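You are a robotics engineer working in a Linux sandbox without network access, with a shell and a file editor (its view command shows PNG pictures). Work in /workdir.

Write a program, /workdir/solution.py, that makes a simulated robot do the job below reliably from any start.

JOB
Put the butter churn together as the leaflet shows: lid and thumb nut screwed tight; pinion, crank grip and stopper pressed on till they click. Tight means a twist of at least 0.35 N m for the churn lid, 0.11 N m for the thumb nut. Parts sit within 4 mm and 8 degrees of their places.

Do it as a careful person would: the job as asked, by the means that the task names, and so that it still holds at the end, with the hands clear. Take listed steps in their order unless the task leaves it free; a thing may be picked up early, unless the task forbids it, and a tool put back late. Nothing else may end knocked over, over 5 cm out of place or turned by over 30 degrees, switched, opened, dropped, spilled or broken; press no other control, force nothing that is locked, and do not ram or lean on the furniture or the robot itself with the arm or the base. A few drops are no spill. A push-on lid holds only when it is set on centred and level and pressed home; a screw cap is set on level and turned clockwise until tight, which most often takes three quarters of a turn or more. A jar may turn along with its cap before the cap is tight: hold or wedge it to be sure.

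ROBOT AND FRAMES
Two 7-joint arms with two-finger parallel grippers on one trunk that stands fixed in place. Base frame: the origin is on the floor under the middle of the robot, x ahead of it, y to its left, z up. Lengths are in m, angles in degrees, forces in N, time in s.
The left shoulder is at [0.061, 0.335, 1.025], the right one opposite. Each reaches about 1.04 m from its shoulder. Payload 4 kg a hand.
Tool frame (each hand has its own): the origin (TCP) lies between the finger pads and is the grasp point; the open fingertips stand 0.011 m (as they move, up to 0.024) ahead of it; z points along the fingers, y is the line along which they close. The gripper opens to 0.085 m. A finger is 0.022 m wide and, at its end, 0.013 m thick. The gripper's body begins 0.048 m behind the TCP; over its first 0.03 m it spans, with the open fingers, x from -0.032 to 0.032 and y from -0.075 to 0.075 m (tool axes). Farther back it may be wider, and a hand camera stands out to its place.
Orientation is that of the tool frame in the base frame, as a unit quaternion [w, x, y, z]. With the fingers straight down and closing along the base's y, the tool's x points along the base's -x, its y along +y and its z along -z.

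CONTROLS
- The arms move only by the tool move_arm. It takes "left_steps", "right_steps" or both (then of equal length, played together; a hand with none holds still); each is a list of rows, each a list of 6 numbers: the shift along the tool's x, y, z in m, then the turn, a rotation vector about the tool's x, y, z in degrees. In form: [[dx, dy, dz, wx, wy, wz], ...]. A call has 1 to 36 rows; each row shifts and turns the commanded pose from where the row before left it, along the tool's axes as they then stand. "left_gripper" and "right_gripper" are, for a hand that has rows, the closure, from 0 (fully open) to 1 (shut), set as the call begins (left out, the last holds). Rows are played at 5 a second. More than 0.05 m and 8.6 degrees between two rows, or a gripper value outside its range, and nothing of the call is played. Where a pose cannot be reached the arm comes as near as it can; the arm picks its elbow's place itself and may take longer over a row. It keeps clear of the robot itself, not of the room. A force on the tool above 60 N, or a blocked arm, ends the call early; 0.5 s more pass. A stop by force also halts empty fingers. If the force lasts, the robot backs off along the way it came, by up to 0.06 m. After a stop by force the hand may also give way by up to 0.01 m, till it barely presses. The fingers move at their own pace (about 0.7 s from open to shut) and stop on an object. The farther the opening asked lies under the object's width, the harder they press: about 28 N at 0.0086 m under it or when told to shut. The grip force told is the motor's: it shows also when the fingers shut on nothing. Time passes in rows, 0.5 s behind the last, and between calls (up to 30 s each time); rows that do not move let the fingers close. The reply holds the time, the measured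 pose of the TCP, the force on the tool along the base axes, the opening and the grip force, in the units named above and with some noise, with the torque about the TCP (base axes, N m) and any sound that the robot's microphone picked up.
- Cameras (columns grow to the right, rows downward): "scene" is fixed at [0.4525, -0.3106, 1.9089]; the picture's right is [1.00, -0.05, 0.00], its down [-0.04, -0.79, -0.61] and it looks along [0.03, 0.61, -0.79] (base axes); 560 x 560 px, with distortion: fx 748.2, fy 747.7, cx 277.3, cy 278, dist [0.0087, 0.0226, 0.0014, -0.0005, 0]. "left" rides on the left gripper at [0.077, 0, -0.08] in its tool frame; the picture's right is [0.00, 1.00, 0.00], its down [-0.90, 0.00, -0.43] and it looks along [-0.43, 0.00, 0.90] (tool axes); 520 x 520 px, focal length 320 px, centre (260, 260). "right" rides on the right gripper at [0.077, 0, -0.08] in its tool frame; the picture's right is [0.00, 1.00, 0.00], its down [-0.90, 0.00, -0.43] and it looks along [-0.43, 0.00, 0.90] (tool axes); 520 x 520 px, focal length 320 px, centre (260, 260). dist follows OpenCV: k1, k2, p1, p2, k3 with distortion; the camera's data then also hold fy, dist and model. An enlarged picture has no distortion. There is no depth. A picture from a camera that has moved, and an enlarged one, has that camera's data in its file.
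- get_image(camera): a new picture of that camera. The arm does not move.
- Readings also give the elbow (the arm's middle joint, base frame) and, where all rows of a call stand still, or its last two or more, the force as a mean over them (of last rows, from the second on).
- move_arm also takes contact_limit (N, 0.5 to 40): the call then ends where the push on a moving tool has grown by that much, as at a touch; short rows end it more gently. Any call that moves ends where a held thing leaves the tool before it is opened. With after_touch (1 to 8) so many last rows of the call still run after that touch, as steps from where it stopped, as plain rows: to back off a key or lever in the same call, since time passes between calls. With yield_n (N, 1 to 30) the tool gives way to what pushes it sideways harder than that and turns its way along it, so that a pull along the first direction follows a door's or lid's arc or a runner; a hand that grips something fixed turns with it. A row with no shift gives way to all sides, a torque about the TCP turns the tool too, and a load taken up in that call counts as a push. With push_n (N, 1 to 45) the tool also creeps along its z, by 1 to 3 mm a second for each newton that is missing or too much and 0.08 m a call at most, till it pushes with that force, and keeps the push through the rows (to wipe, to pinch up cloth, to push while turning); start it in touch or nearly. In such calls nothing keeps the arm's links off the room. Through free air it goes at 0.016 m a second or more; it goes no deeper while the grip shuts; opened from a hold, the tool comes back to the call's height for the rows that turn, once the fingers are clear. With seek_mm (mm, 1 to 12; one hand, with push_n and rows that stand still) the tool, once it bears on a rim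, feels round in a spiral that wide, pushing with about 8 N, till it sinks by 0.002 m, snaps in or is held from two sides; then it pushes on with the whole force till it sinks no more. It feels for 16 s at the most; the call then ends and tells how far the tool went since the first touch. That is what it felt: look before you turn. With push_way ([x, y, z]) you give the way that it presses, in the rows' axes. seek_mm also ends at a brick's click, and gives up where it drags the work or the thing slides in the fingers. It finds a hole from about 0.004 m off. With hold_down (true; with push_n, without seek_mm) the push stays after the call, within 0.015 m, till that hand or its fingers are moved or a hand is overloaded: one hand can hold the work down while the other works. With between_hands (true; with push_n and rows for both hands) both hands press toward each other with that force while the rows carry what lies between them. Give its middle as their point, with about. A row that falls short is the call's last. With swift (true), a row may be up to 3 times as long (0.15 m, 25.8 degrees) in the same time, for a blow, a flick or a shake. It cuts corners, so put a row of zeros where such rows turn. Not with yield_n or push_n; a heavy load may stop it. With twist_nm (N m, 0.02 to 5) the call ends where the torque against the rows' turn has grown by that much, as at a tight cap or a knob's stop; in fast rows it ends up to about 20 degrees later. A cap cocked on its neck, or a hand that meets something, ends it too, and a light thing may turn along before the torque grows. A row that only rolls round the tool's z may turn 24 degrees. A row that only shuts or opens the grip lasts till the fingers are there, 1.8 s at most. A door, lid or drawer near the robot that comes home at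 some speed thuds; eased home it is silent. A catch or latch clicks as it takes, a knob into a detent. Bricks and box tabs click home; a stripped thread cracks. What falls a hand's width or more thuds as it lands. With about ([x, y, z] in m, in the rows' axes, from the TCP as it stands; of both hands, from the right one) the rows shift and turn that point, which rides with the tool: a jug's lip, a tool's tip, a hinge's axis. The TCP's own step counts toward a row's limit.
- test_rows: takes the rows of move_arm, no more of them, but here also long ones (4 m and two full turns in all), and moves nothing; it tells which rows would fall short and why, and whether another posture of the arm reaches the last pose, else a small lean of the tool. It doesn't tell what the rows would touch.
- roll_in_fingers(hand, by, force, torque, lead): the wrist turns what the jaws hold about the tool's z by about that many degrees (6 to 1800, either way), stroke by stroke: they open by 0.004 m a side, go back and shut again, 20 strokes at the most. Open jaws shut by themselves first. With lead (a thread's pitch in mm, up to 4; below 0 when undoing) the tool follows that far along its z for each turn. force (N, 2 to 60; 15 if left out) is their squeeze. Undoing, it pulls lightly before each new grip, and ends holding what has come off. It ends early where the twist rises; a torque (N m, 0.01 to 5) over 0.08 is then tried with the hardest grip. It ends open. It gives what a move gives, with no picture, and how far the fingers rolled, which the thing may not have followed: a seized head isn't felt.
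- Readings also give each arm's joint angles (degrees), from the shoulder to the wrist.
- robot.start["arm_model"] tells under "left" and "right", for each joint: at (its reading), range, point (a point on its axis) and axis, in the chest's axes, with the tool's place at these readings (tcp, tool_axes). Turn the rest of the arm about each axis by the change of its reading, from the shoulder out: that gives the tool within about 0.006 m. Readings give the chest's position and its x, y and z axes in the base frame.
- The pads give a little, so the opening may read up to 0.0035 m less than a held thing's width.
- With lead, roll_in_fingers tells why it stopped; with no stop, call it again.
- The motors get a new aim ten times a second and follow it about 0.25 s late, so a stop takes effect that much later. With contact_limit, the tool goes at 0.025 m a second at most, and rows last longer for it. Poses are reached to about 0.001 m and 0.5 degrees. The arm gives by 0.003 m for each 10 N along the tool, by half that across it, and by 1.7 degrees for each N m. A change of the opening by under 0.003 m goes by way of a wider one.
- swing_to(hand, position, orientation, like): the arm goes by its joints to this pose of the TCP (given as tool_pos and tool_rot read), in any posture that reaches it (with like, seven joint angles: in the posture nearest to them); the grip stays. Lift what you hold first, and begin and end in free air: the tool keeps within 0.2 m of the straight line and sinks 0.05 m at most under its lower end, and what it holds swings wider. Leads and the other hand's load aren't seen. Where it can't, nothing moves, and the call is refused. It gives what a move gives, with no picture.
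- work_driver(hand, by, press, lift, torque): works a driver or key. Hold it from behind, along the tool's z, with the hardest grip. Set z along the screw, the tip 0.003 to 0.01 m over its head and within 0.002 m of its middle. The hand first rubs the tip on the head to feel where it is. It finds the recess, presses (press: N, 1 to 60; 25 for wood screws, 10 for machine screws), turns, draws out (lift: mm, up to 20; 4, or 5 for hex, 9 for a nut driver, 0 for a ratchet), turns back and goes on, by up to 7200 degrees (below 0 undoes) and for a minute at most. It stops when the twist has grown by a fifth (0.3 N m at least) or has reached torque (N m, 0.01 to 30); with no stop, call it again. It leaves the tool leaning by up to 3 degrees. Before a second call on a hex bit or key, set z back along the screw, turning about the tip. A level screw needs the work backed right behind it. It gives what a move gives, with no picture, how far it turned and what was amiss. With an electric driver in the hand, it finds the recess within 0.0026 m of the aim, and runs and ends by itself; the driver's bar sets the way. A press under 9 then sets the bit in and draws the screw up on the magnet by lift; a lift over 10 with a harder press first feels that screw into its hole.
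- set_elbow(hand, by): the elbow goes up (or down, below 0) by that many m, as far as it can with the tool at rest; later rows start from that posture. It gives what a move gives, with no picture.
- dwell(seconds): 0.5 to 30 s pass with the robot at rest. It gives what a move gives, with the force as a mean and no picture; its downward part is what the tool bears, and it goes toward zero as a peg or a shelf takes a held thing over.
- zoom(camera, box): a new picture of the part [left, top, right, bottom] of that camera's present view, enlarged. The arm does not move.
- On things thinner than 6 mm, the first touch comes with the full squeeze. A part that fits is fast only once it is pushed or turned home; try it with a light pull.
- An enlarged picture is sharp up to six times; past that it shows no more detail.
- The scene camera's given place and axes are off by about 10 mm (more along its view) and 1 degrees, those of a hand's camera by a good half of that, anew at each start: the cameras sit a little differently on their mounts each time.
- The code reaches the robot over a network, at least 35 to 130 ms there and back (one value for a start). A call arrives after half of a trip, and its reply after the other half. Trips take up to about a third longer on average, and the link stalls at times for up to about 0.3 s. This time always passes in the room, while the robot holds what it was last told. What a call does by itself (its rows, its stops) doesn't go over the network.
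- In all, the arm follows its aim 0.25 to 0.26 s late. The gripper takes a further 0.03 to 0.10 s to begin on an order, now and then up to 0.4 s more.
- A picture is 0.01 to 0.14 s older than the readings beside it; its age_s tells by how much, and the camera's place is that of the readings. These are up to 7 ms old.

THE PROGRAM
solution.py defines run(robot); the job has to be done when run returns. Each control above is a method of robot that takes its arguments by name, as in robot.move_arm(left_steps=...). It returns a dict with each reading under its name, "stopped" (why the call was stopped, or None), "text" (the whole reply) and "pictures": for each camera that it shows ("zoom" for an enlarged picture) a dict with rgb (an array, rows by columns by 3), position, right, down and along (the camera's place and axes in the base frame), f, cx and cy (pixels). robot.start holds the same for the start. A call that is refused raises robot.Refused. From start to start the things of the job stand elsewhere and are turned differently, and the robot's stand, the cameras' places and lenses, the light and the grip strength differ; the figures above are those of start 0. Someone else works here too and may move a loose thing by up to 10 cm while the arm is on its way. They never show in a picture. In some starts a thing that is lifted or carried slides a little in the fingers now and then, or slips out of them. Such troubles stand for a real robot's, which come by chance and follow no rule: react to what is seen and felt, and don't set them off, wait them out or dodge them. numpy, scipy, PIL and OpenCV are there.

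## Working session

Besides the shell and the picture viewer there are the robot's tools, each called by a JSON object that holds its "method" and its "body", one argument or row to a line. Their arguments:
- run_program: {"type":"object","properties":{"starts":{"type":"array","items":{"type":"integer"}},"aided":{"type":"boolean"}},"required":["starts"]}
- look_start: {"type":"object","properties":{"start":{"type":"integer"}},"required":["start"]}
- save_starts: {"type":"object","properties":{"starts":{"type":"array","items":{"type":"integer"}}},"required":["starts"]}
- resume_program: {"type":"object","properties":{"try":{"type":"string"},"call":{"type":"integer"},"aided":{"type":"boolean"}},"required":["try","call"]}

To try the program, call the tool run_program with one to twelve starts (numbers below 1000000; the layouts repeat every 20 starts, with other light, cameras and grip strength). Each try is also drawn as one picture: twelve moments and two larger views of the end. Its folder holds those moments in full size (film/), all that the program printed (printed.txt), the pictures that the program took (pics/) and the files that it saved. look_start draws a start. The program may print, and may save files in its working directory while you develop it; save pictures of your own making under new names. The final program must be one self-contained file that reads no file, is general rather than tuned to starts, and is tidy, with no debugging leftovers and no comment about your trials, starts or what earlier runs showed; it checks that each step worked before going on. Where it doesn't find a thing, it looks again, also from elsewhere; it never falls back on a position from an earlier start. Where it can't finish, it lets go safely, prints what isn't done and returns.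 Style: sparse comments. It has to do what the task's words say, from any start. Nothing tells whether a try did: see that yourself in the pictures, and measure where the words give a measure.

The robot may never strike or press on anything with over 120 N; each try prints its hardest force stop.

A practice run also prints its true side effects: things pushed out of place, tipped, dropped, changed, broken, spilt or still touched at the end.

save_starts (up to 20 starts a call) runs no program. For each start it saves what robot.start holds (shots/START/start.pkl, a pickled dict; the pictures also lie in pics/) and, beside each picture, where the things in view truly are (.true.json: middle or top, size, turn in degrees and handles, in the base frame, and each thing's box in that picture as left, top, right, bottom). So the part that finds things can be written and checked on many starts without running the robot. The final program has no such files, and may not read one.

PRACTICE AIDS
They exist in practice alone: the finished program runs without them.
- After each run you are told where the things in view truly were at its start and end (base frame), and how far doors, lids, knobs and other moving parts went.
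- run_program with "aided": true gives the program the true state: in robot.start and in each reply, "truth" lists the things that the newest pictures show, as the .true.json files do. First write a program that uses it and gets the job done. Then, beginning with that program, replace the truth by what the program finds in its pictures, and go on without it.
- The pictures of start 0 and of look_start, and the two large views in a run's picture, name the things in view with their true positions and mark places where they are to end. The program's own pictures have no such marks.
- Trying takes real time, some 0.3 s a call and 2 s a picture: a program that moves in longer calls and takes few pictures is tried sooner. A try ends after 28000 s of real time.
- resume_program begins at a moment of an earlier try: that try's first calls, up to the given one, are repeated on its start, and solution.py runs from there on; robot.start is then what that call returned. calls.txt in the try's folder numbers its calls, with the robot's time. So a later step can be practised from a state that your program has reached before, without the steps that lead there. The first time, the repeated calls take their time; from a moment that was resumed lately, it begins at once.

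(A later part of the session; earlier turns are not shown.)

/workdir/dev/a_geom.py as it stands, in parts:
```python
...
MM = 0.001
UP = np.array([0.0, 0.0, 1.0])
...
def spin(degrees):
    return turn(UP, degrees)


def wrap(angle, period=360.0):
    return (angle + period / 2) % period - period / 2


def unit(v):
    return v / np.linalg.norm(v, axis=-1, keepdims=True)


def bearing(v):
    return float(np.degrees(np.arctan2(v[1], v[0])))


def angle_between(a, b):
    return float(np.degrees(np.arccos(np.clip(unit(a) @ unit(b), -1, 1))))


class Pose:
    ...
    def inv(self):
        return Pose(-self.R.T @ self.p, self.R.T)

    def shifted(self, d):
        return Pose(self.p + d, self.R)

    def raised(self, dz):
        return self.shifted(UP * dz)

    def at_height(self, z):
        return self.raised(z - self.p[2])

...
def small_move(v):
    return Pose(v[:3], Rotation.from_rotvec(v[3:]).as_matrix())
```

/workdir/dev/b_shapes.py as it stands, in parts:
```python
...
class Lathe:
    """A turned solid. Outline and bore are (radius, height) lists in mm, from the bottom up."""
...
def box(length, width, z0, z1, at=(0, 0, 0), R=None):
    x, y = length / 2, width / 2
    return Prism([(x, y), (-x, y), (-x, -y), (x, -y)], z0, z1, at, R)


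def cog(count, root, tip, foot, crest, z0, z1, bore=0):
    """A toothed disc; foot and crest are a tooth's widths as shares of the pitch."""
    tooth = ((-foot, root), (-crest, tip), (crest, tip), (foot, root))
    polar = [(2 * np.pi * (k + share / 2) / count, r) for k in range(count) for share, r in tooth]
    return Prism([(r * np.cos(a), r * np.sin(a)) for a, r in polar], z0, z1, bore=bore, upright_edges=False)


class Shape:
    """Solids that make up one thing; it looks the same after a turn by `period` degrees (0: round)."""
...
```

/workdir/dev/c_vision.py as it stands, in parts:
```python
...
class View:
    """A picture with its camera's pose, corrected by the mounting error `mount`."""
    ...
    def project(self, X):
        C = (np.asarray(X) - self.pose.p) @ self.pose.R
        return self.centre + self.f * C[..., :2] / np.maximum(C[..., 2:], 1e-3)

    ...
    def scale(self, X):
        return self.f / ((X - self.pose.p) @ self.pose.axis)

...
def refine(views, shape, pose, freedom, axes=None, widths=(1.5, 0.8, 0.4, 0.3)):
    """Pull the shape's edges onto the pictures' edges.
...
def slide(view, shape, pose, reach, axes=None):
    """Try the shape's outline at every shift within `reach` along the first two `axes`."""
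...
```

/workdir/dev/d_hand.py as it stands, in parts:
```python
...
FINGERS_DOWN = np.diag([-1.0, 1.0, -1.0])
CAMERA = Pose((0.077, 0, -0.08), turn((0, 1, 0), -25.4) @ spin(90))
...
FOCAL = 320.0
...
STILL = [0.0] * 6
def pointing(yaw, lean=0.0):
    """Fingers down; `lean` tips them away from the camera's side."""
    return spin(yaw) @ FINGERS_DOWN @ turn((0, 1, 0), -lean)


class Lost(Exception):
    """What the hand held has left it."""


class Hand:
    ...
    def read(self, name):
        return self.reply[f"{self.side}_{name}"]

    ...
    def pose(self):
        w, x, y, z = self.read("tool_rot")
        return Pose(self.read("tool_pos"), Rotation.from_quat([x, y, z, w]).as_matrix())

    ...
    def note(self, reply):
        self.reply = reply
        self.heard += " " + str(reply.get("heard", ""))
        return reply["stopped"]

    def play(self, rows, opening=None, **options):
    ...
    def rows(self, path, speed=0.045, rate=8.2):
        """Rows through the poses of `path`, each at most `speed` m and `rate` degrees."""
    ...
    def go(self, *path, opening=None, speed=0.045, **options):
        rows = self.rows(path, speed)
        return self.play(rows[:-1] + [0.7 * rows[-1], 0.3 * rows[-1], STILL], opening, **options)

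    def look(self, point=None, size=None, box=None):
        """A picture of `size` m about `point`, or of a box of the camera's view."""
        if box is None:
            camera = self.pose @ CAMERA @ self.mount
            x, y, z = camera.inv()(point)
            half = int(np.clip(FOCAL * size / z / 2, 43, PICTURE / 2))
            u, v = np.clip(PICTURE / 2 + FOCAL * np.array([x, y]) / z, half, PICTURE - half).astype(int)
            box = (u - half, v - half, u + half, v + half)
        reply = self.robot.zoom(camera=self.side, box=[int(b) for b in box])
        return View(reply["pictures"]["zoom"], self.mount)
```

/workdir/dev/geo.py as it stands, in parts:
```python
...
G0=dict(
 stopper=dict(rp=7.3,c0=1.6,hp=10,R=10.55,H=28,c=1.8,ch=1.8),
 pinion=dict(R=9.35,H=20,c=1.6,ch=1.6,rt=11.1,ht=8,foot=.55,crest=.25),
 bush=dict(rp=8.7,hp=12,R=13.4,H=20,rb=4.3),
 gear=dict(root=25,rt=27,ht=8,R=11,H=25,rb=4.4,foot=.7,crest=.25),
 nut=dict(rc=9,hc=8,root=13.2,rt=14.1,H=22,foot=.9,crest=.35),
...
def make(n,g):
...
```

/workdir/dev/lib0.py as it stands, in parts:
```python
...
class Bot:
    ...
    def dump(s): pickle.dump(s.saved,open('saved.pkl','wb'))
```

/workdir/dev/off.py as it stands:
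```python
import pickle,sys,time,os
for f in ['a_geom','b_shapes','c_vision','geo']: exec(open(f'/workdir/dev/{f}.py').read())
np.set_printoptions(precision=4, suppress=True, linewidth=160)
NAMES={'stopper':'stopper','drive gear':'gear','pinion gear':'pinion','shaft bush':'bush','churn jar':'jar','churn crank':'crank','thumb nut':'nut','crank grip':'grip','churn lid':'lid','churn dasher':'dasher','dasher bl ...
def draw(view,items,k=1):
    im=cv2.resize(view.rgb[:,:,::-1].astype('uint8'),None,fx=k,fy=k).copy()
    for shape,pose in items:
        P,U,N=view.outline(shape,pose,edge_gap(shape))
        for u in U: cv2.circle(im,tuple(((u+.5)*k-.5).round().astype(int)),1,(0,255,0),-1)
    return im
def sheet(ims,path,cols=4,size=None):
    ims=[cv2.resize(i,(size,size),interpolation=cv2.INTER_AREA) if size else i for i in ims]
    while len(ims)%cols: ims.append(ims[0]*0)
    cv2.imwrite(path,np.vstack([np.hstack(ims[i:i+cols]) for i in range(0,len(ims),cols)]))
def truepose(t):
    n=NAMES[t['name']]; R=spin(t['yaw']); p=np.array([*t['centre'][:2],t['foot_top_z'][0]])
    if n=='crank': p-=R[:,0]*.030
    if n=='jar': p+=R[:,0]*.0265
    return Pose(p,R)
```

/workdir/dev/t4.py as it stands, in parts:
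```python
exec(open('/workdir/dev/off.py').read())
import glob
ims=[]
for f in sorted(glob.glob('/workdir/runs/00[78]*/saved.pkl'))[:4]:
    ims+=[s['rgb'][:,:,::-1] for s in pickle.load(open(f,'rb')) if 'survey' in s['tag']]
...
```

View /workdir/v/a.png

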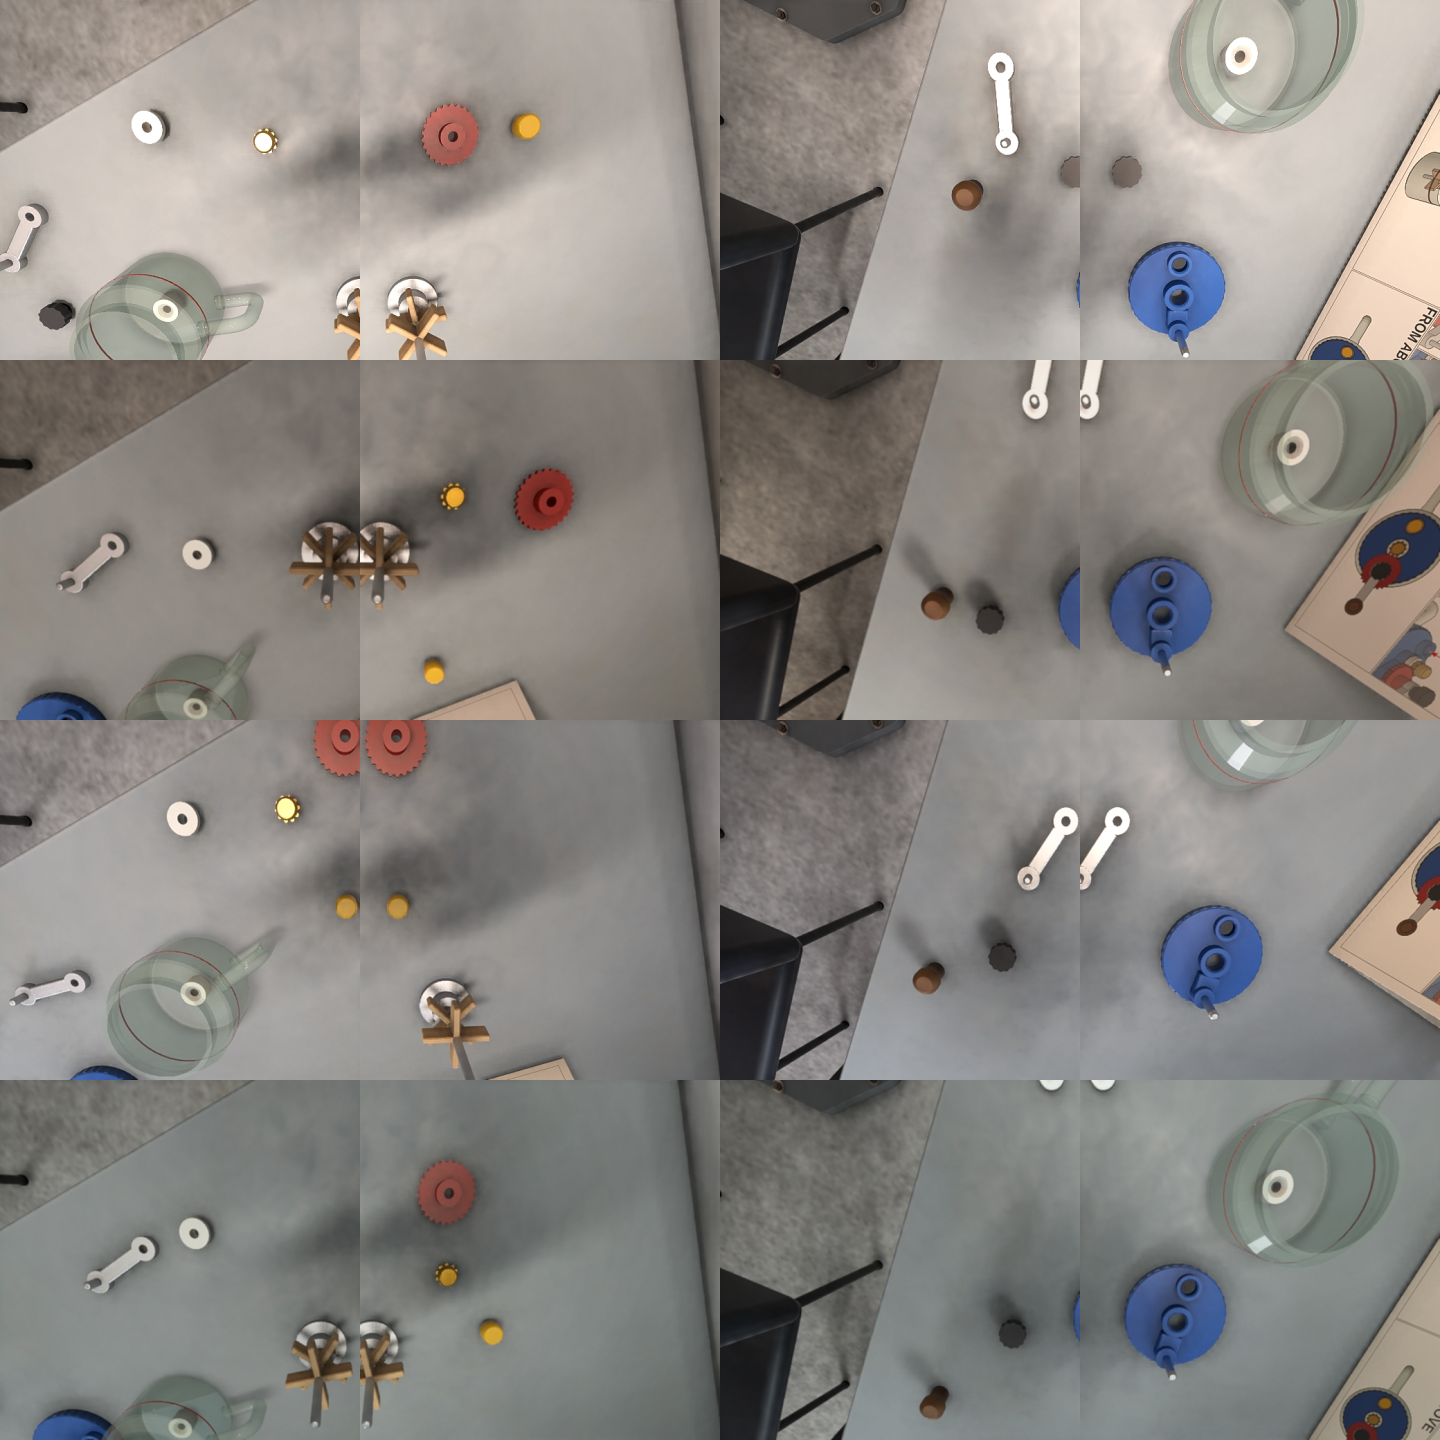

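```bash
cd /workdir && python3 - <<'E'
import re
s=open('dev/geo.py').read()
for l in open('v/o1.txt').read().splitlines()+open('v/o2.txt').read().splitlines():
    n=l.split('=')[0].strip()
    if n=='dasher': continue
    s=re.sub(rf'\n {n}=dict\(.*\),', '\n'+l.split('  #')[0], s, count=1)
s=s.replace('foot=1.07','foot=0.98').replace('c=0.0,','c=0.5,')
open('dev/geo.py','w').write(s)
E
cat > dev/t5.py <<'E'
exec(open('/workdir/dev/off.py').read())
import glob
SH={n:make(n,G0[n]) for n in G0}
def start(v,sh,p,reach):
    return slide(v,sh,p,reach).pose
for f in sorted(glob.glob('/workdir/runs/00[78]*/saved.pkl')):
    S=[s for s in pickle.load(open(f,'rb')) if 'survey' not in s['tag']]
    M=[]
    for s in S:
        n=NAMES[s['tag']]; sh=SH[n]; v=View(s); tp=truepose(s['truth'][s['tag']])
        if n=='gear': tp=max((slide(v,sh,tp@Pose(R=spin(y)),.015) for y in np.arange(0,13,2.3)),key=lambda f:f.score).pose
        g=refine([v],sh,start(v,sh,tp,.015),(3,3,3,0,0,5 if sh.period else 0)); M.append([n,g,truepose(s['truth'][s['tag']]),v])
    ns=sorted({m[0] for m in M})
    for it in range(3):
        def res(x,each=False):
            out=[]
            for n,g,tp,v in M:
                k=ns.index(n); v,P,U,N,w=g.matches[0]; v.pose=v.told@small_move(x[:6]); d=x[7+2*k:9+2*k]
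                X=Pose(tp.p+[*d,x[6]],g.pose.R)(P)
                out.append(((v.project(X)-U)*N).sum(1)*w/v.scale(tp.p)/2e-4)
            return np.concatenate(out)
        x=least_squares(res,np.zeros(7+2*len(ns)),loss='cauchy' if it else 'soft_l1',x_scale=1e-3).x if it==0 else least_squares(res,x,loss='cauchy',x_scale=1e-3).x
        res(x); errs=[]
        for m in M:
            n,g,tp,v=m; k=ns.index(n); p=Pose(tp.p+[*x[7+2*k:9+2*k],x[6]],g.pose.R)
            m[1]=refine([v],SH[n],p,(2,2,.01,0,0,5 if SH[n].period else 0),widths=(.8,.4,.3)); errs.append((m[1].pose.p-p.p)[:2]*1000)
    errs=np.array(errs)
    print(f.split('/')[-2],'mount',(x[:3]*1000).round(1),np.degrees(x[3:6]).round(2),'dz',round(x[6]*1000,2),'obj',(x[7:]*1000).round(1),'rms',errs.std(0).round(2),'max',abs(errs).max().round(2),'minscore',round(min(m[1].score for m in M),2))
    pickle.dump(x[:6],open(f.replace('saved','mount'),'wb'))
E
python3 dev/t5.py
```

```text
007_start2 mount [0.3 3.8 0.2] [0.43 0.01 0.04] dz 0.29 obj [ 0.5  1.5 -0.2  1.8  0.1  1.6 -0.   1.5  0.1  1.4] rms [0.07 0.1 ] max 0.21 minscore 0.6
008_start10 mount [-3.9  2.8  4.2] [-0.08 -0.22  0.17] dz 0.71 obj [ 0.9 -0.7  0.7 -1.2  0.9 -1.3  0.8 -0.6  1.2 -1.1] rms [0.09 0.09] max 0.18 minscore 0.54
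008_start12 mount [ 1.8  7.1 -7.3] [-0.14 -0.12 -0.49] dz 0.77 obj [0.8 0.6 1.6 1.2 1.5 0.7 0.9 1.4 1.  0.4 0.9 0.4] rms [0.06 0.07] max 0.19 minscore 0.46
008_start17 mount [-2.3  1.3 -5.2] [-0.65  0.13 -0.01] dz 0.4 obj [ 0.2 -1.6 -0.2 -1.7  0.5 -0.9 -0.  -0.8  0.1 -0.8] rms [0.06 0.05] max 0.13 minscore 0.55
008_start4 mount [ 4.8  0.4 -4.1] [ 0.26  0.39 -0.13] dz 0.34 obj [ 0.7  0.2  0.8  0.2 -0.2 -0.1 -0.2 -0.1  0.4  0.3] rms [0.12 0.15] max 0.36 minscore 0.63
008_start5 mount [-1.6 -3.3 -0.5] [-0.26  0.12 -0.1 ] dz 0.73 obj [-0.9  0.2 -0.9  0.  -0.6 -0.4 -1.5 -0.4 -1.4 -0.2] rms [0.09 0.06] max 0.24 minscore 0.66
008_start7 mount [ 1.4 -1.   5.8] [-0.17  0.09  0.21] dz 1.0 obj [-0.5 -1.8 -1.1 -1.2 -1.3 -1.  -1.  -1.3 -1.3 -1.1 -0.9 -1.9] rms [0.13 0.09] max 0.3 minscore 0.62
```

```bash
cd /workdir/dev && cat > b2_parts.py <<'E'
class Part:
    """`width` lies between the pads, the fingertips reach down to `tips` at `along` its x (all mm)."""

    def __init__(self, shape, width, tips, along=0):
        self.shape, self.width = shape, width * MM
        self.hold = np.array([along, 0, tips]) * MM


SHAFT = Lathe([(2.6, 0), (3.9, 1.5), (3.9, 160.7), (2.7, 162)])
PARTS = {
    "dasher": Part(Shape([SHAFT] + [box(62, 5.8, z, z + 24, R=spin(a)) for z, a in
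                                    ((26, 0), (26, 90), (58, 45), (58, 135))], 90), 8, 130),
    "lid": Part(Shape([
        Lathe([(50.1, 0), (50.1, 17.6), (15, 17.6), (15, 32.7)],
              [(47, 0), (46, 14), (8.1, 14), (8.1, 31.3), (9.4, 32.7)]),
        Lathe([(12, 17.6), (12, 28.7)], [(7.4, 17.6), (7.4, 27.3), (8.7, 28.7)], at=(-33, 0, 0)),
        Lathe([(10.9, 17.6), (10.9, 41.5), (4, 41.5), (4, 84), (3, 85)], at=(36.5, 0, 0)),
        box(20, 21, 17.6, 32, at=(25, 0, 0))], 360), 30, 20.5),
    "bush": Part(Shape([Lathe([(7.1, 0), (8.6, 1.5), (8.6, 12), (13.4, 12), (13.4, 20)],
                              [(5.8, 0), (4.3, 1.5), (4.3, 20)])]), 26.8, 13),
    "pinion": Part(Shape([Lathe([(9.35, 0), (9.35, 18.1), (8, 20)], [(5.7, 0), (4.1, 1.6), (4.1, 12)]),
                          cog(10, 9.35, 11.1, 0.7, 0.24, 0, 8.1, bore=6)], 36), 18.7, 9.5),
    "gear": Part(Shape([Lathe([(11, 8), (11, 25)], [(4.3, 8), (4.3, 25)]),
                        cog(26, 24.7, 26.9, 0.79, 0.24, 0, 8, bore=4.3)], 360 / 26), 22, 11),
    "crank": Part(Shape([Lathe([(11, 0), (11, 12)], [(5.3, 0), (4.2, 1), (4.2, 12)]),
                         Lathe([(10.9, 0), (10.9, 12), (4, 12), (4, 30.4), (2.4, 32)], at=(60, 0, 0)),
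                         box(44, 13.4, 0.4, 11.4, at=(30, 0, 0))], 360), 14, 2, along=25),
    "nut": Part(Shape([Lathe([(8.9, 0), (8.9, 8.9)], [(5.5, 0), (4, 1.5), (4, 8.9)]),
                       cog(12, 12.85, 13.8, 0.98, 0.22, 8.9, 22)], 30), 27.7, 10),
    "grip": Part(Shape([Lathe([(9.5, 0), (9.5, 21.7), (13, 29.1), (13, 38.5), (7.9, 44)],
                              [(5.5, 0), (4.1, 1.5), (4.1, 20)])]), 26, 24),
    "stopper": Part(Shape([Lathe([(5.9, 0), (7.3, 1.5), (7.3, 10), (10.45, 10), (10.45, 26), (8.8, 28)])]), 21, 12),
}
SHAPES = {name: part.shape for name, part in PARTS.items()}
SHAPES["block"] = Shape([Lathe([(27.9, 0), (27.9, 7.6), (15.9, 7.6), (15.9, 28)], [(4.5, 8), (4.5, 28)])])
SHAPES["jar"] = Shape([
    Lathe([(12.8, 5), (12.8, 30.4)], [(4.2, 5), (4.2, 26.1), (8.1, 30.4)]),
    Lathe([(55.4, 72.4)], clear=True),
    Lathe([(44.8, 125)], [(40.8, 125)], clear=True),
    Lathe([(55.5, 3), (55.5, 92)], clear=True, smooth=True),
    Lathe([(7, 40), (7, 85)], at=(-102, 0, 0), clear=True, smooth=True)], 360)


E
python3 - <<'E'
s=open('d_hand.py').read()
s=s.replace('''class Lost(''','''def tip_reach(opening):
    """How far the fingertips stand ahead of the TCP."""
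    return np.sqrt(0.057 ** 2 - (opening / 2 - 0.006) ** 2) - 0.033


def finger_shape(opening):
    half, tip = opening / 2 / MM, tip_reach(opening) / MM
    return Shape([box(64, 150, -100, -48)] + [
        box(length, thick, z0, z1, at=(0, side * (half + gap + thick / 2), 0))
        for side in (-1, 1) for length, thick, gap, z0, z1 in ((23, 18, -0.5, tip - 39, tip + 0.5),
                                                               (40, 45, 1, -50, tip - 36))])


def hand_boxes(opening):
    """Corners of the boxes that hold the hand, in the tool frame."""
    half, tip = opening / 2, tip_reach(opening)
    return np.array([
        [(-0.011, half, -0.05), (0.011, half + 0.014, tip)],
        [(-0.011, -half - 0.014, -0.05), (0.011, -half, tip)],
        [(-0.02, half, -0.05), (0.02, half + 0.03, tip - 0.03)],
        [(-0.02, -half - 0.03, -0.05), (0.02, -half, tip - 0.03)],
        [(-0.032, -0.075, -0.12), (0.032, 0.075, -0.04)],
        [(-0.075, -0.025, -0.2), (0.11, 0.025, -0.068)],
        [(-0.05, -0.05, -0.36), (0.09, 0.05, -0.11)]])


def clearance(tool, opening, points):
    low, high = hand_boxes(opening).transpose(1, 0, 2)
    P = tool.inv()(points)[:, None]
    out = np.maximum(low - P, P - high)
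    return float((np.linalg.norm(np.maximum(out, 0), axis=2) + np.minimum(out.max(axis=2), 0)).min())


def stretch(tool):
    """How far the wrist would be from the shoulder."""
    return float(np.linalg.norm(tool.p - 0.31 * tool.axis - SHOULDER))


def wrist_turn(tool):
    """The hand's yaw against the arm's own bearing; the wrist's range is about -340 to 0."""
    return wrap(bearing(-tool.R[:, 0]) - bearing(tool.p - SHOULDER) + 170) - 170


class Lost(''').replace("STILL =","SHOULDER = np.array([0.061, 0.335, 1.025])\nREACH = 0.715\nSTILL =")
s=s.replace('''    def look(''','''    def settle(self, goal):
        for _ in range(3):
            here = self.pose
            if np.linalg.norm(here.p - goal.p) < 0.3 * MM and angle_between(here.axis, goal.axis) < 0.3:
                return
            self.play(self.rows([goal]) + [STILL])

    def look(''').replace('''        return View(reply["pictures"]["zoom"], self.mount)''','''        view = View(reply["pictures"]["zoom"], self.mount)
        view.tool = view.told @ CAMERA.inv()
        view.screens = [(finger_shape(self.opening), view.tool)]
        return view''')
open('d_hand.py','w').write(s)
E
cat > f_job.py <<'E'
# --------------------------------------------------------------------- job

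ON_TABLE = (3, 3, 0.1, 0, 0, 6)


def size_of(name):
    return 2 * SHAPES[name].reach + 0.03


def best(fits):
    return max(fits, key=lambda fit: fit.score)


def phases(shape):
    return [0] if shape.period in (0, 360) else np.arange(0, shape.period, min(shape.period / 5, 6))


def solve_mount(sights, mount):
    """The camera's mounting error and the table's height, from fits of still things in many pictures."""
    names = sorted({name for name, _ in sights})
    places = [np.median([fit.pose.p for n, fit in sights if n == name], axis=0) for name in names]

    def misfit(x):
        out = []
        for name, fit in sights:
            view, P, U, N, weight = fit.matches[0]
            view.pose = view.told @ mount @ small_move(x[:6])
            k = 7 + 2 * names.index(name)
            pose = Pose((*x[k:k + 2], x[6]), fit.pose.R)
            out.append(((view.project(pose(P)) - U) * N).sum(axis=1) * weight / view.scale(pose.p))
        return np.concatenate(out) / (0.2 * MM)

    x = np.concatenate([np.zeros(6), [np.median([p[2] for p in places])], *(p[:2] for p in places)])
    for loss in ("soft_l1", "cauchy"):
        x = least_squares(misfit, x, loss=loss, x_scale=1e-3, max_nfev=40).x
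    misfit(x)
    return mount @ small_move(x[:6]), x[6], {name: x[7 + 2 * k:9 + 2 * k] for k, name in enumerate(names)}


class Job:
    def __init__(self, robot):
        self.robot = robot
        self.hand = Hand(robot, "left")
        self.table = 0.74
        self.at = {}
        self.fitted = []
        self.held, self.in_hand = None, None

    # ---- moving about

    def obstacles(self, *but):
        return np.vstack([pose(SHAPES[name].skin) for name, pose in self.at.items()
                          if name not in but and name != self.held])

    def headroom(self, a, b):
        """The TCP height at which the hand and its load clear everything on the way from a to b."""
        points = self.obstacles()
        way = (b.p - a.p)[:2]
        share = np.clip((points[:, :2] - a.p[:2]) @ way / max(way @ way, 1e-9), 0, 1)
        off = np.linalg.norm(points[:, :2] - a.p[:2] - share[:, None] * way, axis=1)
        lean = np.sin(np.radians(180 - min(a.tilt, b.tilt)))
        layers = [(0.085, 0.025), (0.135 + 0.1 * lean, 0.11 * lean - 0.04)]
        if self.held:
            load = (self.in_hand(SHAPES[self.held].skin)) @ a.R.T
            layers.append((np.linalg.norm(load[:, :2], axis=1).max() + 0.025, -load[:, 2].min()))
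        return max(max(points[off < radius, 2].max(initial=self.table), self.table) + below
                   for radius, below in layers) + 0.018

    def travel(self, goal, opening=None):
        here = self.hand.pose
        z = self.headroom(here, goal)
        start, end = here.at_height(max(z, here.p[2])), goal.at_height(max(z, goal.p[2]))
        swing = wrist_turn(end) + bearing(end.p - SHOULDER) - wrist_turn(start) - bearing(start.p - SHOULDER)
        middle = [Pose(start.p + s * (end.p - start.p), spin(s * swing) @ start.R)
                  for s in (1 / 3, 2 / 3) if abs(swing) > 150]
        path = [self.within_reach(pose) for pose in (start, *middle, end)] + [goal]
        return self.hand.go(*path, opening=opening)

    @staticmethod
    def within_reach(tool):
        while stretch(tool) > REACH + 0.012:
            tool = tool.shifted(0.005 * unit((SHOULDER - tool.p) * [1, 1, 0]))
        return tool

    def pick_yaw(self, tools, opening, points, liking=lambda tool: 0):
        """The tool pose with the most room; the camera is best kept on the robot's side."""
        def merit(tool):
            turned = wrist_turn(tool)
            if not -325 < turned < -12 or stretch(tool.raised(0.06)) > REACH:
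                return -np.inf
            room = min(clearance(tool, opening, points), 0.015)
            return room / MM - max(0, -70 - turned) / 20 - abs(turned + 40) / 200 - (180 - tool.tilt) / 2 + liking(tool)
        return max(tools, key=merit)

    # ---- looking

    def fit_on_table(self, view, name, guess, reach=0.008):
        shape = SHAPES[name]
        coarse = best(slide(view, shape, guess @ Pose(R=spin(a)), reach) for a in phases(shape))
        return refine([view], shape, coarse.pose, ON_TABLE if shape.period else ON_TABLE[:5] + (0,))

    def picture_of(self, name, pose=None):
        pose = pose or self.at[name]
        view = self.hand.look(pose(SHAPES[name].middle), size_of(name))
        if self.held and self.held != name:
            view.screens.append((SHAPES[self.held], view.tool @ self.in_hand))
        view.screens += [(SHAPES[other], at) for other, at in self.at.items()
                         if other not in (name, self.held) and np.linalg.norm(at.p - pose.p) < 0.2]
        return view

    def calibrate(self):
        sights = []
        for p, yaw, lean in (((0.42, 0.50, 1.00), -20, 15), ((0.42, 0.50, 0.98), -90, -22),
                             ((0.42, 0.47, 1.00), -170, 0), ((0.52, 0.40, 0.98), -100, 0),
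                             ((0.38, 0.58, 1.06), -10, 0)):
            self.hand.go(Pose(p, pointing(yaw, lean)))
            shown = [name for name in ("bush", "gear", "pinion", "nut", "stopper", "crank")
                     if name in self.at and self.hand.shows(self.at[name].p)]
            for name in shown[:3]:
                view = self.picture_of(name)
                coarse = self.fit_on_table(view, name, self.at[name], 0.015)
                fit = refine([view], SHAPES[name], coarse.pose, (3, 3, 3, 0, 0, 0))
                if fit.score > 0.35:
                    sights.append((name, fit))
        for _ in range(2):
            self.hand.mount, self.table, places = solve_mount(sights, self.hand.mount)
            sights = [(name, refine([fit.matches[0][0]], SHAPES[name], Pose((*places[name], self.table), fit.pose.R),
                                    (2, 2, 0.01, 0, 0, 0), widths=(0.8, 0.4, 0.3))) for name, fit in sights]
        self.at.update({name: fit.pose for name, fit in sights})

    def check_grip(self):
        """Measure how the held part sits in the fingers."""
        name = self.held
        shape = SHAPES[name]
        view = self.picture_of(name, self.hand.pose @ self.in_hand)
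        axes = view.tool.R
        guess = view.tool @ self.in_hand
        fit = refine([view], shape, guess, (1.5, 1, 1, 0.7, 2, 4 if shape.period else 0), axes)
        self.in_hand = view.tool.inv() @ fit.pose
        return fit

    # ---- picking

    def grasps(self, name, pose):
        part = PARTS[name]
        yaws = pose.yaw + np.array([0, 180]) if name in ("lid", "crank") else np.arange(0, 360, 10)
        for yaw in yaws:
            for lean in (0, 8, 16, 24, 32, -8, -16, -24, -32):
                R = pointing(yaw, lean)
                tips = pose(part.hold) + UP * 0.009 * abs(np.sin(np.radians(lean)))
                yield Pose(tips - R[:, 2] * tip_reach(part.width), R)

    def pick(self, name):
        part, hand = PARTS[name], self.hand
        opening = part.width + 0.022
        grasp = self.pick_yaw(list(self.grasps(name, self.at[name])), opening, self.obstacles(name))
        self.travel(grasp.raised(0.06), opening)
        fit = self.fit_on_table(self.picture_of(name), name, self.at[name].at_height(
            self.table + (0.008 if name == "dasher" else 0)))
        self.at[name] = fit.pose
        grasp = min(self.grasps(name, fit.pose), key=lambda tool: np.linalg.norm(tool.R - grasp.R))
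        hand.go(grasp.raised(0.02))
        hand.go(grasp, speed=0.01, contact_limit=8)
        hand.settle(grasp)
        hand.play([STILL], opening=0)
        self.held, self.in_hand = name, hand.pose.inv() @ fit.pose
        hand.go(hand.pose.raised(0.03), speed=0.02)
        self.check_grip()

    def release(self, opening=None):
        hand, name = self.hand, self.held
        self.at[name] = hand.pose @ self.in_hand
        hand.play([STILL], opening=opening or PARTS[name].width + 0.012)
        self.held = None

    # ---- fitting

    def tool_for(self, place):
        return place @ self.in_hand.inv()

    def choose_turn(self, place, liking=lambda tool: 0):
        """`place` turned about its axis so that the hand has room there."""
        tools = [self.tool_for(place @ Pose(R=spin(a))) for a in range(0, 360, 10)]
        return self.pick_yaw(tools, PARTS[self.held].width + 0.012, self.obstacles(), liking) @ self.in_hand

    def lower(self, *places, force=5):
        """Carry the held part through `places` until it is stopped; how far it stays over the last."""
        self.hand.go(*(self.tool_for(place) for place in places), speed=0.005, contact_limit=force)
        return (self.hand.pose @ self.in_hand).p[2] - places[-1].p[2]

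    def sight_jar(self):
        self.at["jar"] = self.fit_on_table(self.picture_of("jar"), "jar", self.at["jar"].at_height(self.table)).pose

    def fit_dasher(self):
        hand = self.hand
        self.pick("dasher")
        hover = self.choose_turn(Pose(self.at["jar"].p + UP * 0.145))
        tool = self.tool_for(hover)
        self.travel(tool.shifted(-0.05 * tool.R[:, 0]))
        self.sight_jar()
        hover.p[:2] = self.at["jar"].p[:2]
        hand.go(self.tool_for(hover))
        self.check_grip()
        hover = Pose(hover.p, spin((hand.pose @ self.in_hand).yaw))
        hand.go(self.tool_for(hover.at_height(self.table + 0.04)), speed=0.025)
        hand.settle(self.tool_for(hover.at_height(self.table + 0.04)))
        short = self.lower(hover.at_height(self.table + 0.004))
        self.release(0.03)
        hand.go(hand.pose.raised(0.07))

    def sight_shaft(self):
        view = self.picture_of("dasher")
        fit = refine([view], SHAPES["dasher"], self.at["dasher"], (1, 1, 1, 2, 2, 10), widths=(4, 3, 2, 1, 0.5, 0.4))
        self.at["dasher"] = fit.pose
        return fit.pose((0, 0, 0.162))

    def fit_lid(self):
        hand = self.hand
        self.pick("lid")
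        hover = Pose(self.at["jar"].p + UP * 0.19, self.at["jar"].R)
        tool = self.tool_for(hover)
        self.travel(tool.shifted(-0.08 * tool.R[:, 0]))
        self.sight_jar()
        tip = self.sight_shaft()
        self.check_grip()
        jar = self.at["jar"]
        over = Pose((*tip[:2], tip[2] - 0.005), jar.R)
        hand.go(self.tool_for(over.at_height(hover.p[2])))
        hand.settle(self.tool_for(over.at_height(hover.p[2])))
        short = self.lower(over.raised(-0.02), Pose(jar.p + UP * 0.135, jar.R))
        hand.settle(self.tool_for(Pose(jar.p + UP * 0.135, jar.R)))
        short = self.lower(Pose(jar.p + UP * 0.105, jar.R))


E
python3 - <<'E'
s=open('d_hand.py').read()
s=s.replace('''    def look(''','''    def shows(self, point):
        x, y, z = (self.pose @ CAMERA).inv()(point)
        u, v = FOCAL * x / z, FOCAL * y / z
        return z > 0 and abs(u) < 215 and -215 < v < (170 if abs(u) < 1000 * self.opening - 20 else 25)

    def look(''')
open('d_hand.py','w').write(s)
E
cat > z_dev.py <<'E'
# dev hooks
import pickle, json, time, traceback, functools
np.set_printoptions(precision=4, suppress=True, linewidth=200)
NAMES={'stopper':'stopper','drive gear':'gear','pinion gear':'pinion','shaft bush':'bush','churn jar':'jar','churn crank':'crank','thumb nut':'nut','crank grip':'grip','churn lid':'lid','churn dasher':'dasher','dasher block':'block'}
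LOG=open('log.txt','w'); DEPTH=[0]; SPY=[None]; SNAP=[]
def log(*a): print(' '*DEPTH[0]+' '.join(str(x) for x in a),file=LOG,flush=True)
def ps(p): return f'({p.p[0]*1e3:.1f},{p.p[1]*1e3:.1f},{p.p[2]*1e3:.1f} yaw {p.yaw:.1f} tilt {p.tilt:.1f})'
def fmt(v):
    if isinstance(v,Pose): return ps(v)
    if isinstance(v,Fit): return f'Fit{ps(v.pose)} s={v.score:.2f}'
    if isinstance(v,(float,np.floating)): return f'{v:.4f}'
    if isinstance(v,(tuple,list)): return '['+','.join(fmt(x) for x in v[:6])+']'
    if isinstance(v,(str,int,bool,np.bool_,type(None))) or isinstance(v,np.ndarray) and v.size<8: return str(v)
    return type(v).__name__
def truepose(t):
    n=NAMES[t['name']]; R=spin(t['yaw']); p=np.array([*t['centre'][:2],t['foot_top_z'][0]])
    if n=='crank': p-=R[:,0]*.030
    if n=='jar': p+=R[:,0]*.0265
    return Pose(p,R)
class Spy:
    def __init__(s,r,n=0):
        s.r=r; s.start=r.start; s.last=r.start; s.Refused=r.Refused; s.n=n; s.truth={}; s.upd(r.start); SPY[0]=s
    def upd(s,r):
        for t in r.get('truth') or []: s.truth[t['name']]=t
    def __getattr__(s,k):
        def f(**a):
            s.n+=1
            r=s.last=getattr(s.r,k)(**a); s.upd(r)
            args={x:(len(y) if 'steps' in x else round(y,3) if isinstance(y,float) else y) for x,y in a.items()}
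            if 'left_tool_pos' in r:
                w,x,y,z=r['left_tool_rot']; p=Pose(r['left_tool_pos'],Rotation.from_quat([x,y,z,w]).as_matrix()@FINGERS_DOWN)
                extra=[l for l in r['text'].split('\n') if not l.startswith(('t:','left_','right_','chest','left joints allow','right joints allow','stops so far','hardest'))]
                log(f"#{s.n} t{r['t']} {k}",str(args).replace("'",'').replace('left_',''),ps(p),'F',r['left_ft_force'],'Tz',r['left_wrist_torque'][2],'w',r['left_opening'],'q7',r['left_joint angles'][6],*[e[:260] for e in extra])
            return r
        return f
def trace(cls,*names):
    for n in names:
        def mk(f,n):
            @functools.wraps(f)
            def g(self,*a,**k):
                log('>',n,*[fmt(x) for x in a if not isinstance(x,View)]); DEPTH[0]+=1
                try: r=f(self,*a,**k)
                except Exception as e: DEPTH[0]-=1; log('!',n,repr(e)); raise
                DEPTH[0]-=1
                if r is not None: log('<',n,fmt(r),('in_hand '+ps(Pose(R=FINGERS_DOWN)@self.in_hand) if n=='check_grip' else ''))
                return r
            return g
        if hasattr(cls,n): setattr(cls,n,mk(getattr(cls,n),n))
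_look=Hand.look
def look(self,*a,**k):
    v=_look(self,*a,**k); v.n=SPY[0].n; v.opening=self.opening; return v
Hand.look=look
_refine=refine
def refine(views,shape,pose,*a,**k):
    f=_refine(views,shape,pose,*a,**k)
    name=[n for n in SHAPES if SHAPES[n] is shape]
    for v in views:
        SNAP.append(dict(n=getattr(v,'n',0),name=name[0] if name else '?',guess=(pose.p,pose.R),pose=(f.pose.p,f.pose.R),cam=(v.pose.p,v.pose.R),score=f.score,opening=getattr(v,'opening',0),U=[m[0].project(f.pose(m[1])).astype('f2') for m in f.matches if m[0] is v]))
    return f
def state(job):
    enc=lambda p: None if p is None else [p.p.tolist(),p.R.tolist()]
    d=dict(n=SPY[0].n,mount=enc(job.hand.mount),at={k:enc(v) for k,v in job.at.items()},in_hand=enc(job.in_hand))
    d['plain']={k:(float(v) if isinstance(v,np.floating) else v) for k,v in vars(job).items() if isinstance(v,(str,float,int,list,type(None))) and k!='in_hand'}
    return d
def mark(job,tag):
    json.dump(state(job),open(f'state_{tag}.json','w'),default=lambda o:o.tolist() if hasattr(o,'tolist') else None); log('MARK',tag,'call',SPY[0].n)
def restore(job,d):
    dec=lambda p: None if p is None else Pose(*p)
    job.hand.mount=dec(d['mount']); job.at={k:dec(v) for k,v in d['at'].items()}; job.in_hand=dec(d['in_hand']); vars(job).update(d['plain'])
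def finish(): pickle.dump(SNAP,open('snap.pkl','wb'))
E
cat > e4.py <<'E'
trace(Job,'pick','check_grip','fit_on_table','lower','sight_shaft','release','travel')
def run(robot):
    robot=Spy(robot); job=Job(robot)
    try:
        R=Hand(robot,'right'); R.go(Pose((0.28,-0.1,1.15),pointing(0))); job.hand.reply=R.reply
        job.at={NAMES[k]:truepose(t) for k,t in robot.truth.items() if k in NAMES}
        job.calibrate(); log('table',job.table,'mount',job.hand.mount.p); mark(job,'cal')
        job.fit_dasher(); mark(job,'dasher')
        job.fit_lid(); mark(job,'lid_on')
        job.hand.note(robot.dwell(seconds=1))
    finally: finish()
E
cat > mk.py <<'E'
#!/usr/bin/env python3
# mk.py main.py [state.json]  -> solution.py ; mk.py final
import sys,os
os.chdir('/workdir/dev')
src=''.join(open(f).read() for f in ['a_geom.py','b_shapes.py','b2_parts.py','c_vision.py','c2_search.py','d_hand.py','f_job.py'] if os.path.exists(f))
if sys.argv[1]!='final':
    src+=open('z_dev.py').read()
    if len(sys.argv)>2: src+='STATE=json.loads(%r)\n'%open(os.path.join('/workdir',sys.argv[2])).read(); import json; print('call',json.load(open(os.path.join('/workdir',sys.argv[2])))['n'])
    src+=open(sys.argv[1]).read()
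open('/workdir/solution.py','w').write(src.rstrip()+'\n'); compile(src,'s','exec')
E
cat > ov.py <<'E'
#!/usr/bin/env python3
# ov.py run [first last | n,n,n] -> v/a.png overlays of last fits per picture
import sys,pickle,cv2,glob,numpy as np
run=glob.glob('/workdir/runs/'+sys.argv[1]+'*')[0]; S=pickle.load(open(run+'/snap.pkl','rb'))
ns=sorted(int(f.split('/')[-1].split('_')[0]) for f in glob.glob(run+'/pics/*_zoom.png'))
if len(sys.argv)>3: ns=[n for n in ns if int(sys.argv[2])<=n<=int(sys.argv[3])]
elif len(sys.argv)>2: ns=[int(x) for x in sys.argv[2].split(',')]
ims=[]
for n in ns:
    im=cv2.imread(f'{run}/pics/{n:03d}_zoom.png'); last={}
    for s in S:
        if s['n']==n and (s['name'] not in last or s['score']>last[s['name']]['score']-0.05): last[s['name']]=s
    for s in last.values():
        for U in s['U']:
            for u in U: cv2.circle(im,(int(round(float(u[0]))),int(round(float(u[1])))),1,(0,255,0),-1)
    cv2.putText(im,f'{n} '+' '.join(f"{k} {s['score']:.2f}" for k,s in last.items()),(5,22),0,0.7,(0,255,255),2)
    ims.append(im)
c=min(len(ims),3 if len(ims)<=6 else 4); sz=520 if len(ims)<=3 else 440 if len(ims)<=6 else 360
ims=[cv2.resize(i,(sz,sz),interpolation=cv2.INTER_AREA) for i in ims]
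while len(ims)%c: ims.append(ims[0]*0)
cv2.imwrite('/workdir/v/a.png',np.vstack([np.hstack(ims[i:i+c]) for i in range(0,len(ims),c)]))
E
chmod +x mk.py ov.py; ./mk.py e4.py
```

```text
(no output)
```

{"method": "run_program", "body": {
  "starts": [2],
  "aided": true
}}

```text
start 2: the program ran to its end; ended at 87 s after 64 calls; force stops 0; side effects: churn lid is still touched; picture: runs/009_start2/film.png
truly, at the start (base frame, m): churn jar middle [0.533, 0.497, 0.802], turned -62.0 degrees; churn dasher middle [0.475, 0.668, 0.829], turned 35.0 degrees; shaft bush middle [0.375, 0.423, 0.75], turned 69.0 degrees; drive gear middle [0.305, 0.639, 0.752], turned 49.0 degrees; churn crank middle [0.527, 0.314, 0.756], turned -18.0 degrees; churn lid middle [0.735, 0.368, 0.782], turned -18.0 degrees; pinion gear middle [0.352, 0.524, 0.75], turned 44.0 degrees; thumb nut middle [0.601, 0.357, 0.751], turned 57.0 degrees; crank grip middle [0.585, 0.256, 0.762], turned 69.0 degrees; stopper middle [0.275, 0.698, 0.754], turned 52.0 degrees; dasher block middle [0.475, 0.668, 0.754], turned 35.0 degrees
truly, at the end (base frame, m): churn jar middle [0.533, 0.497, 0.802], turned -62.0 degrees; churn dasher middle [0.546, 0.473, 0.828], turned 10.0 degrees; shaft bush middle [0.375, 0.423, 0.75], turned 69.0 degrees; drive gear middle [0.305, 0.639, 0.752], turned 49.0 degrees; churn crank middle [0.527, 0.314, 0.756], turned -18.0 degrees; churn lid middle [0.546, 0.473, 0.901], turned -62.0 degrees; pinion gear middle [0.352, 0.524, 0.75], turned 44.0 degrees; thumb nut middle [0.601, 0.357, 0.751], turned 57.0 degrees; crank grip middle [0.585, 0.256, 0.762], turned 69.0 degrees; stopper middle [0.275, 0.698, 0.754], turned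 52.0 degrees; dasher block middle [0.475, 0.669, 0.754], turned 35.0 degrees; churn leaflet middle [0.826, 0.624, 0.873], turned -35.0 degrees
```

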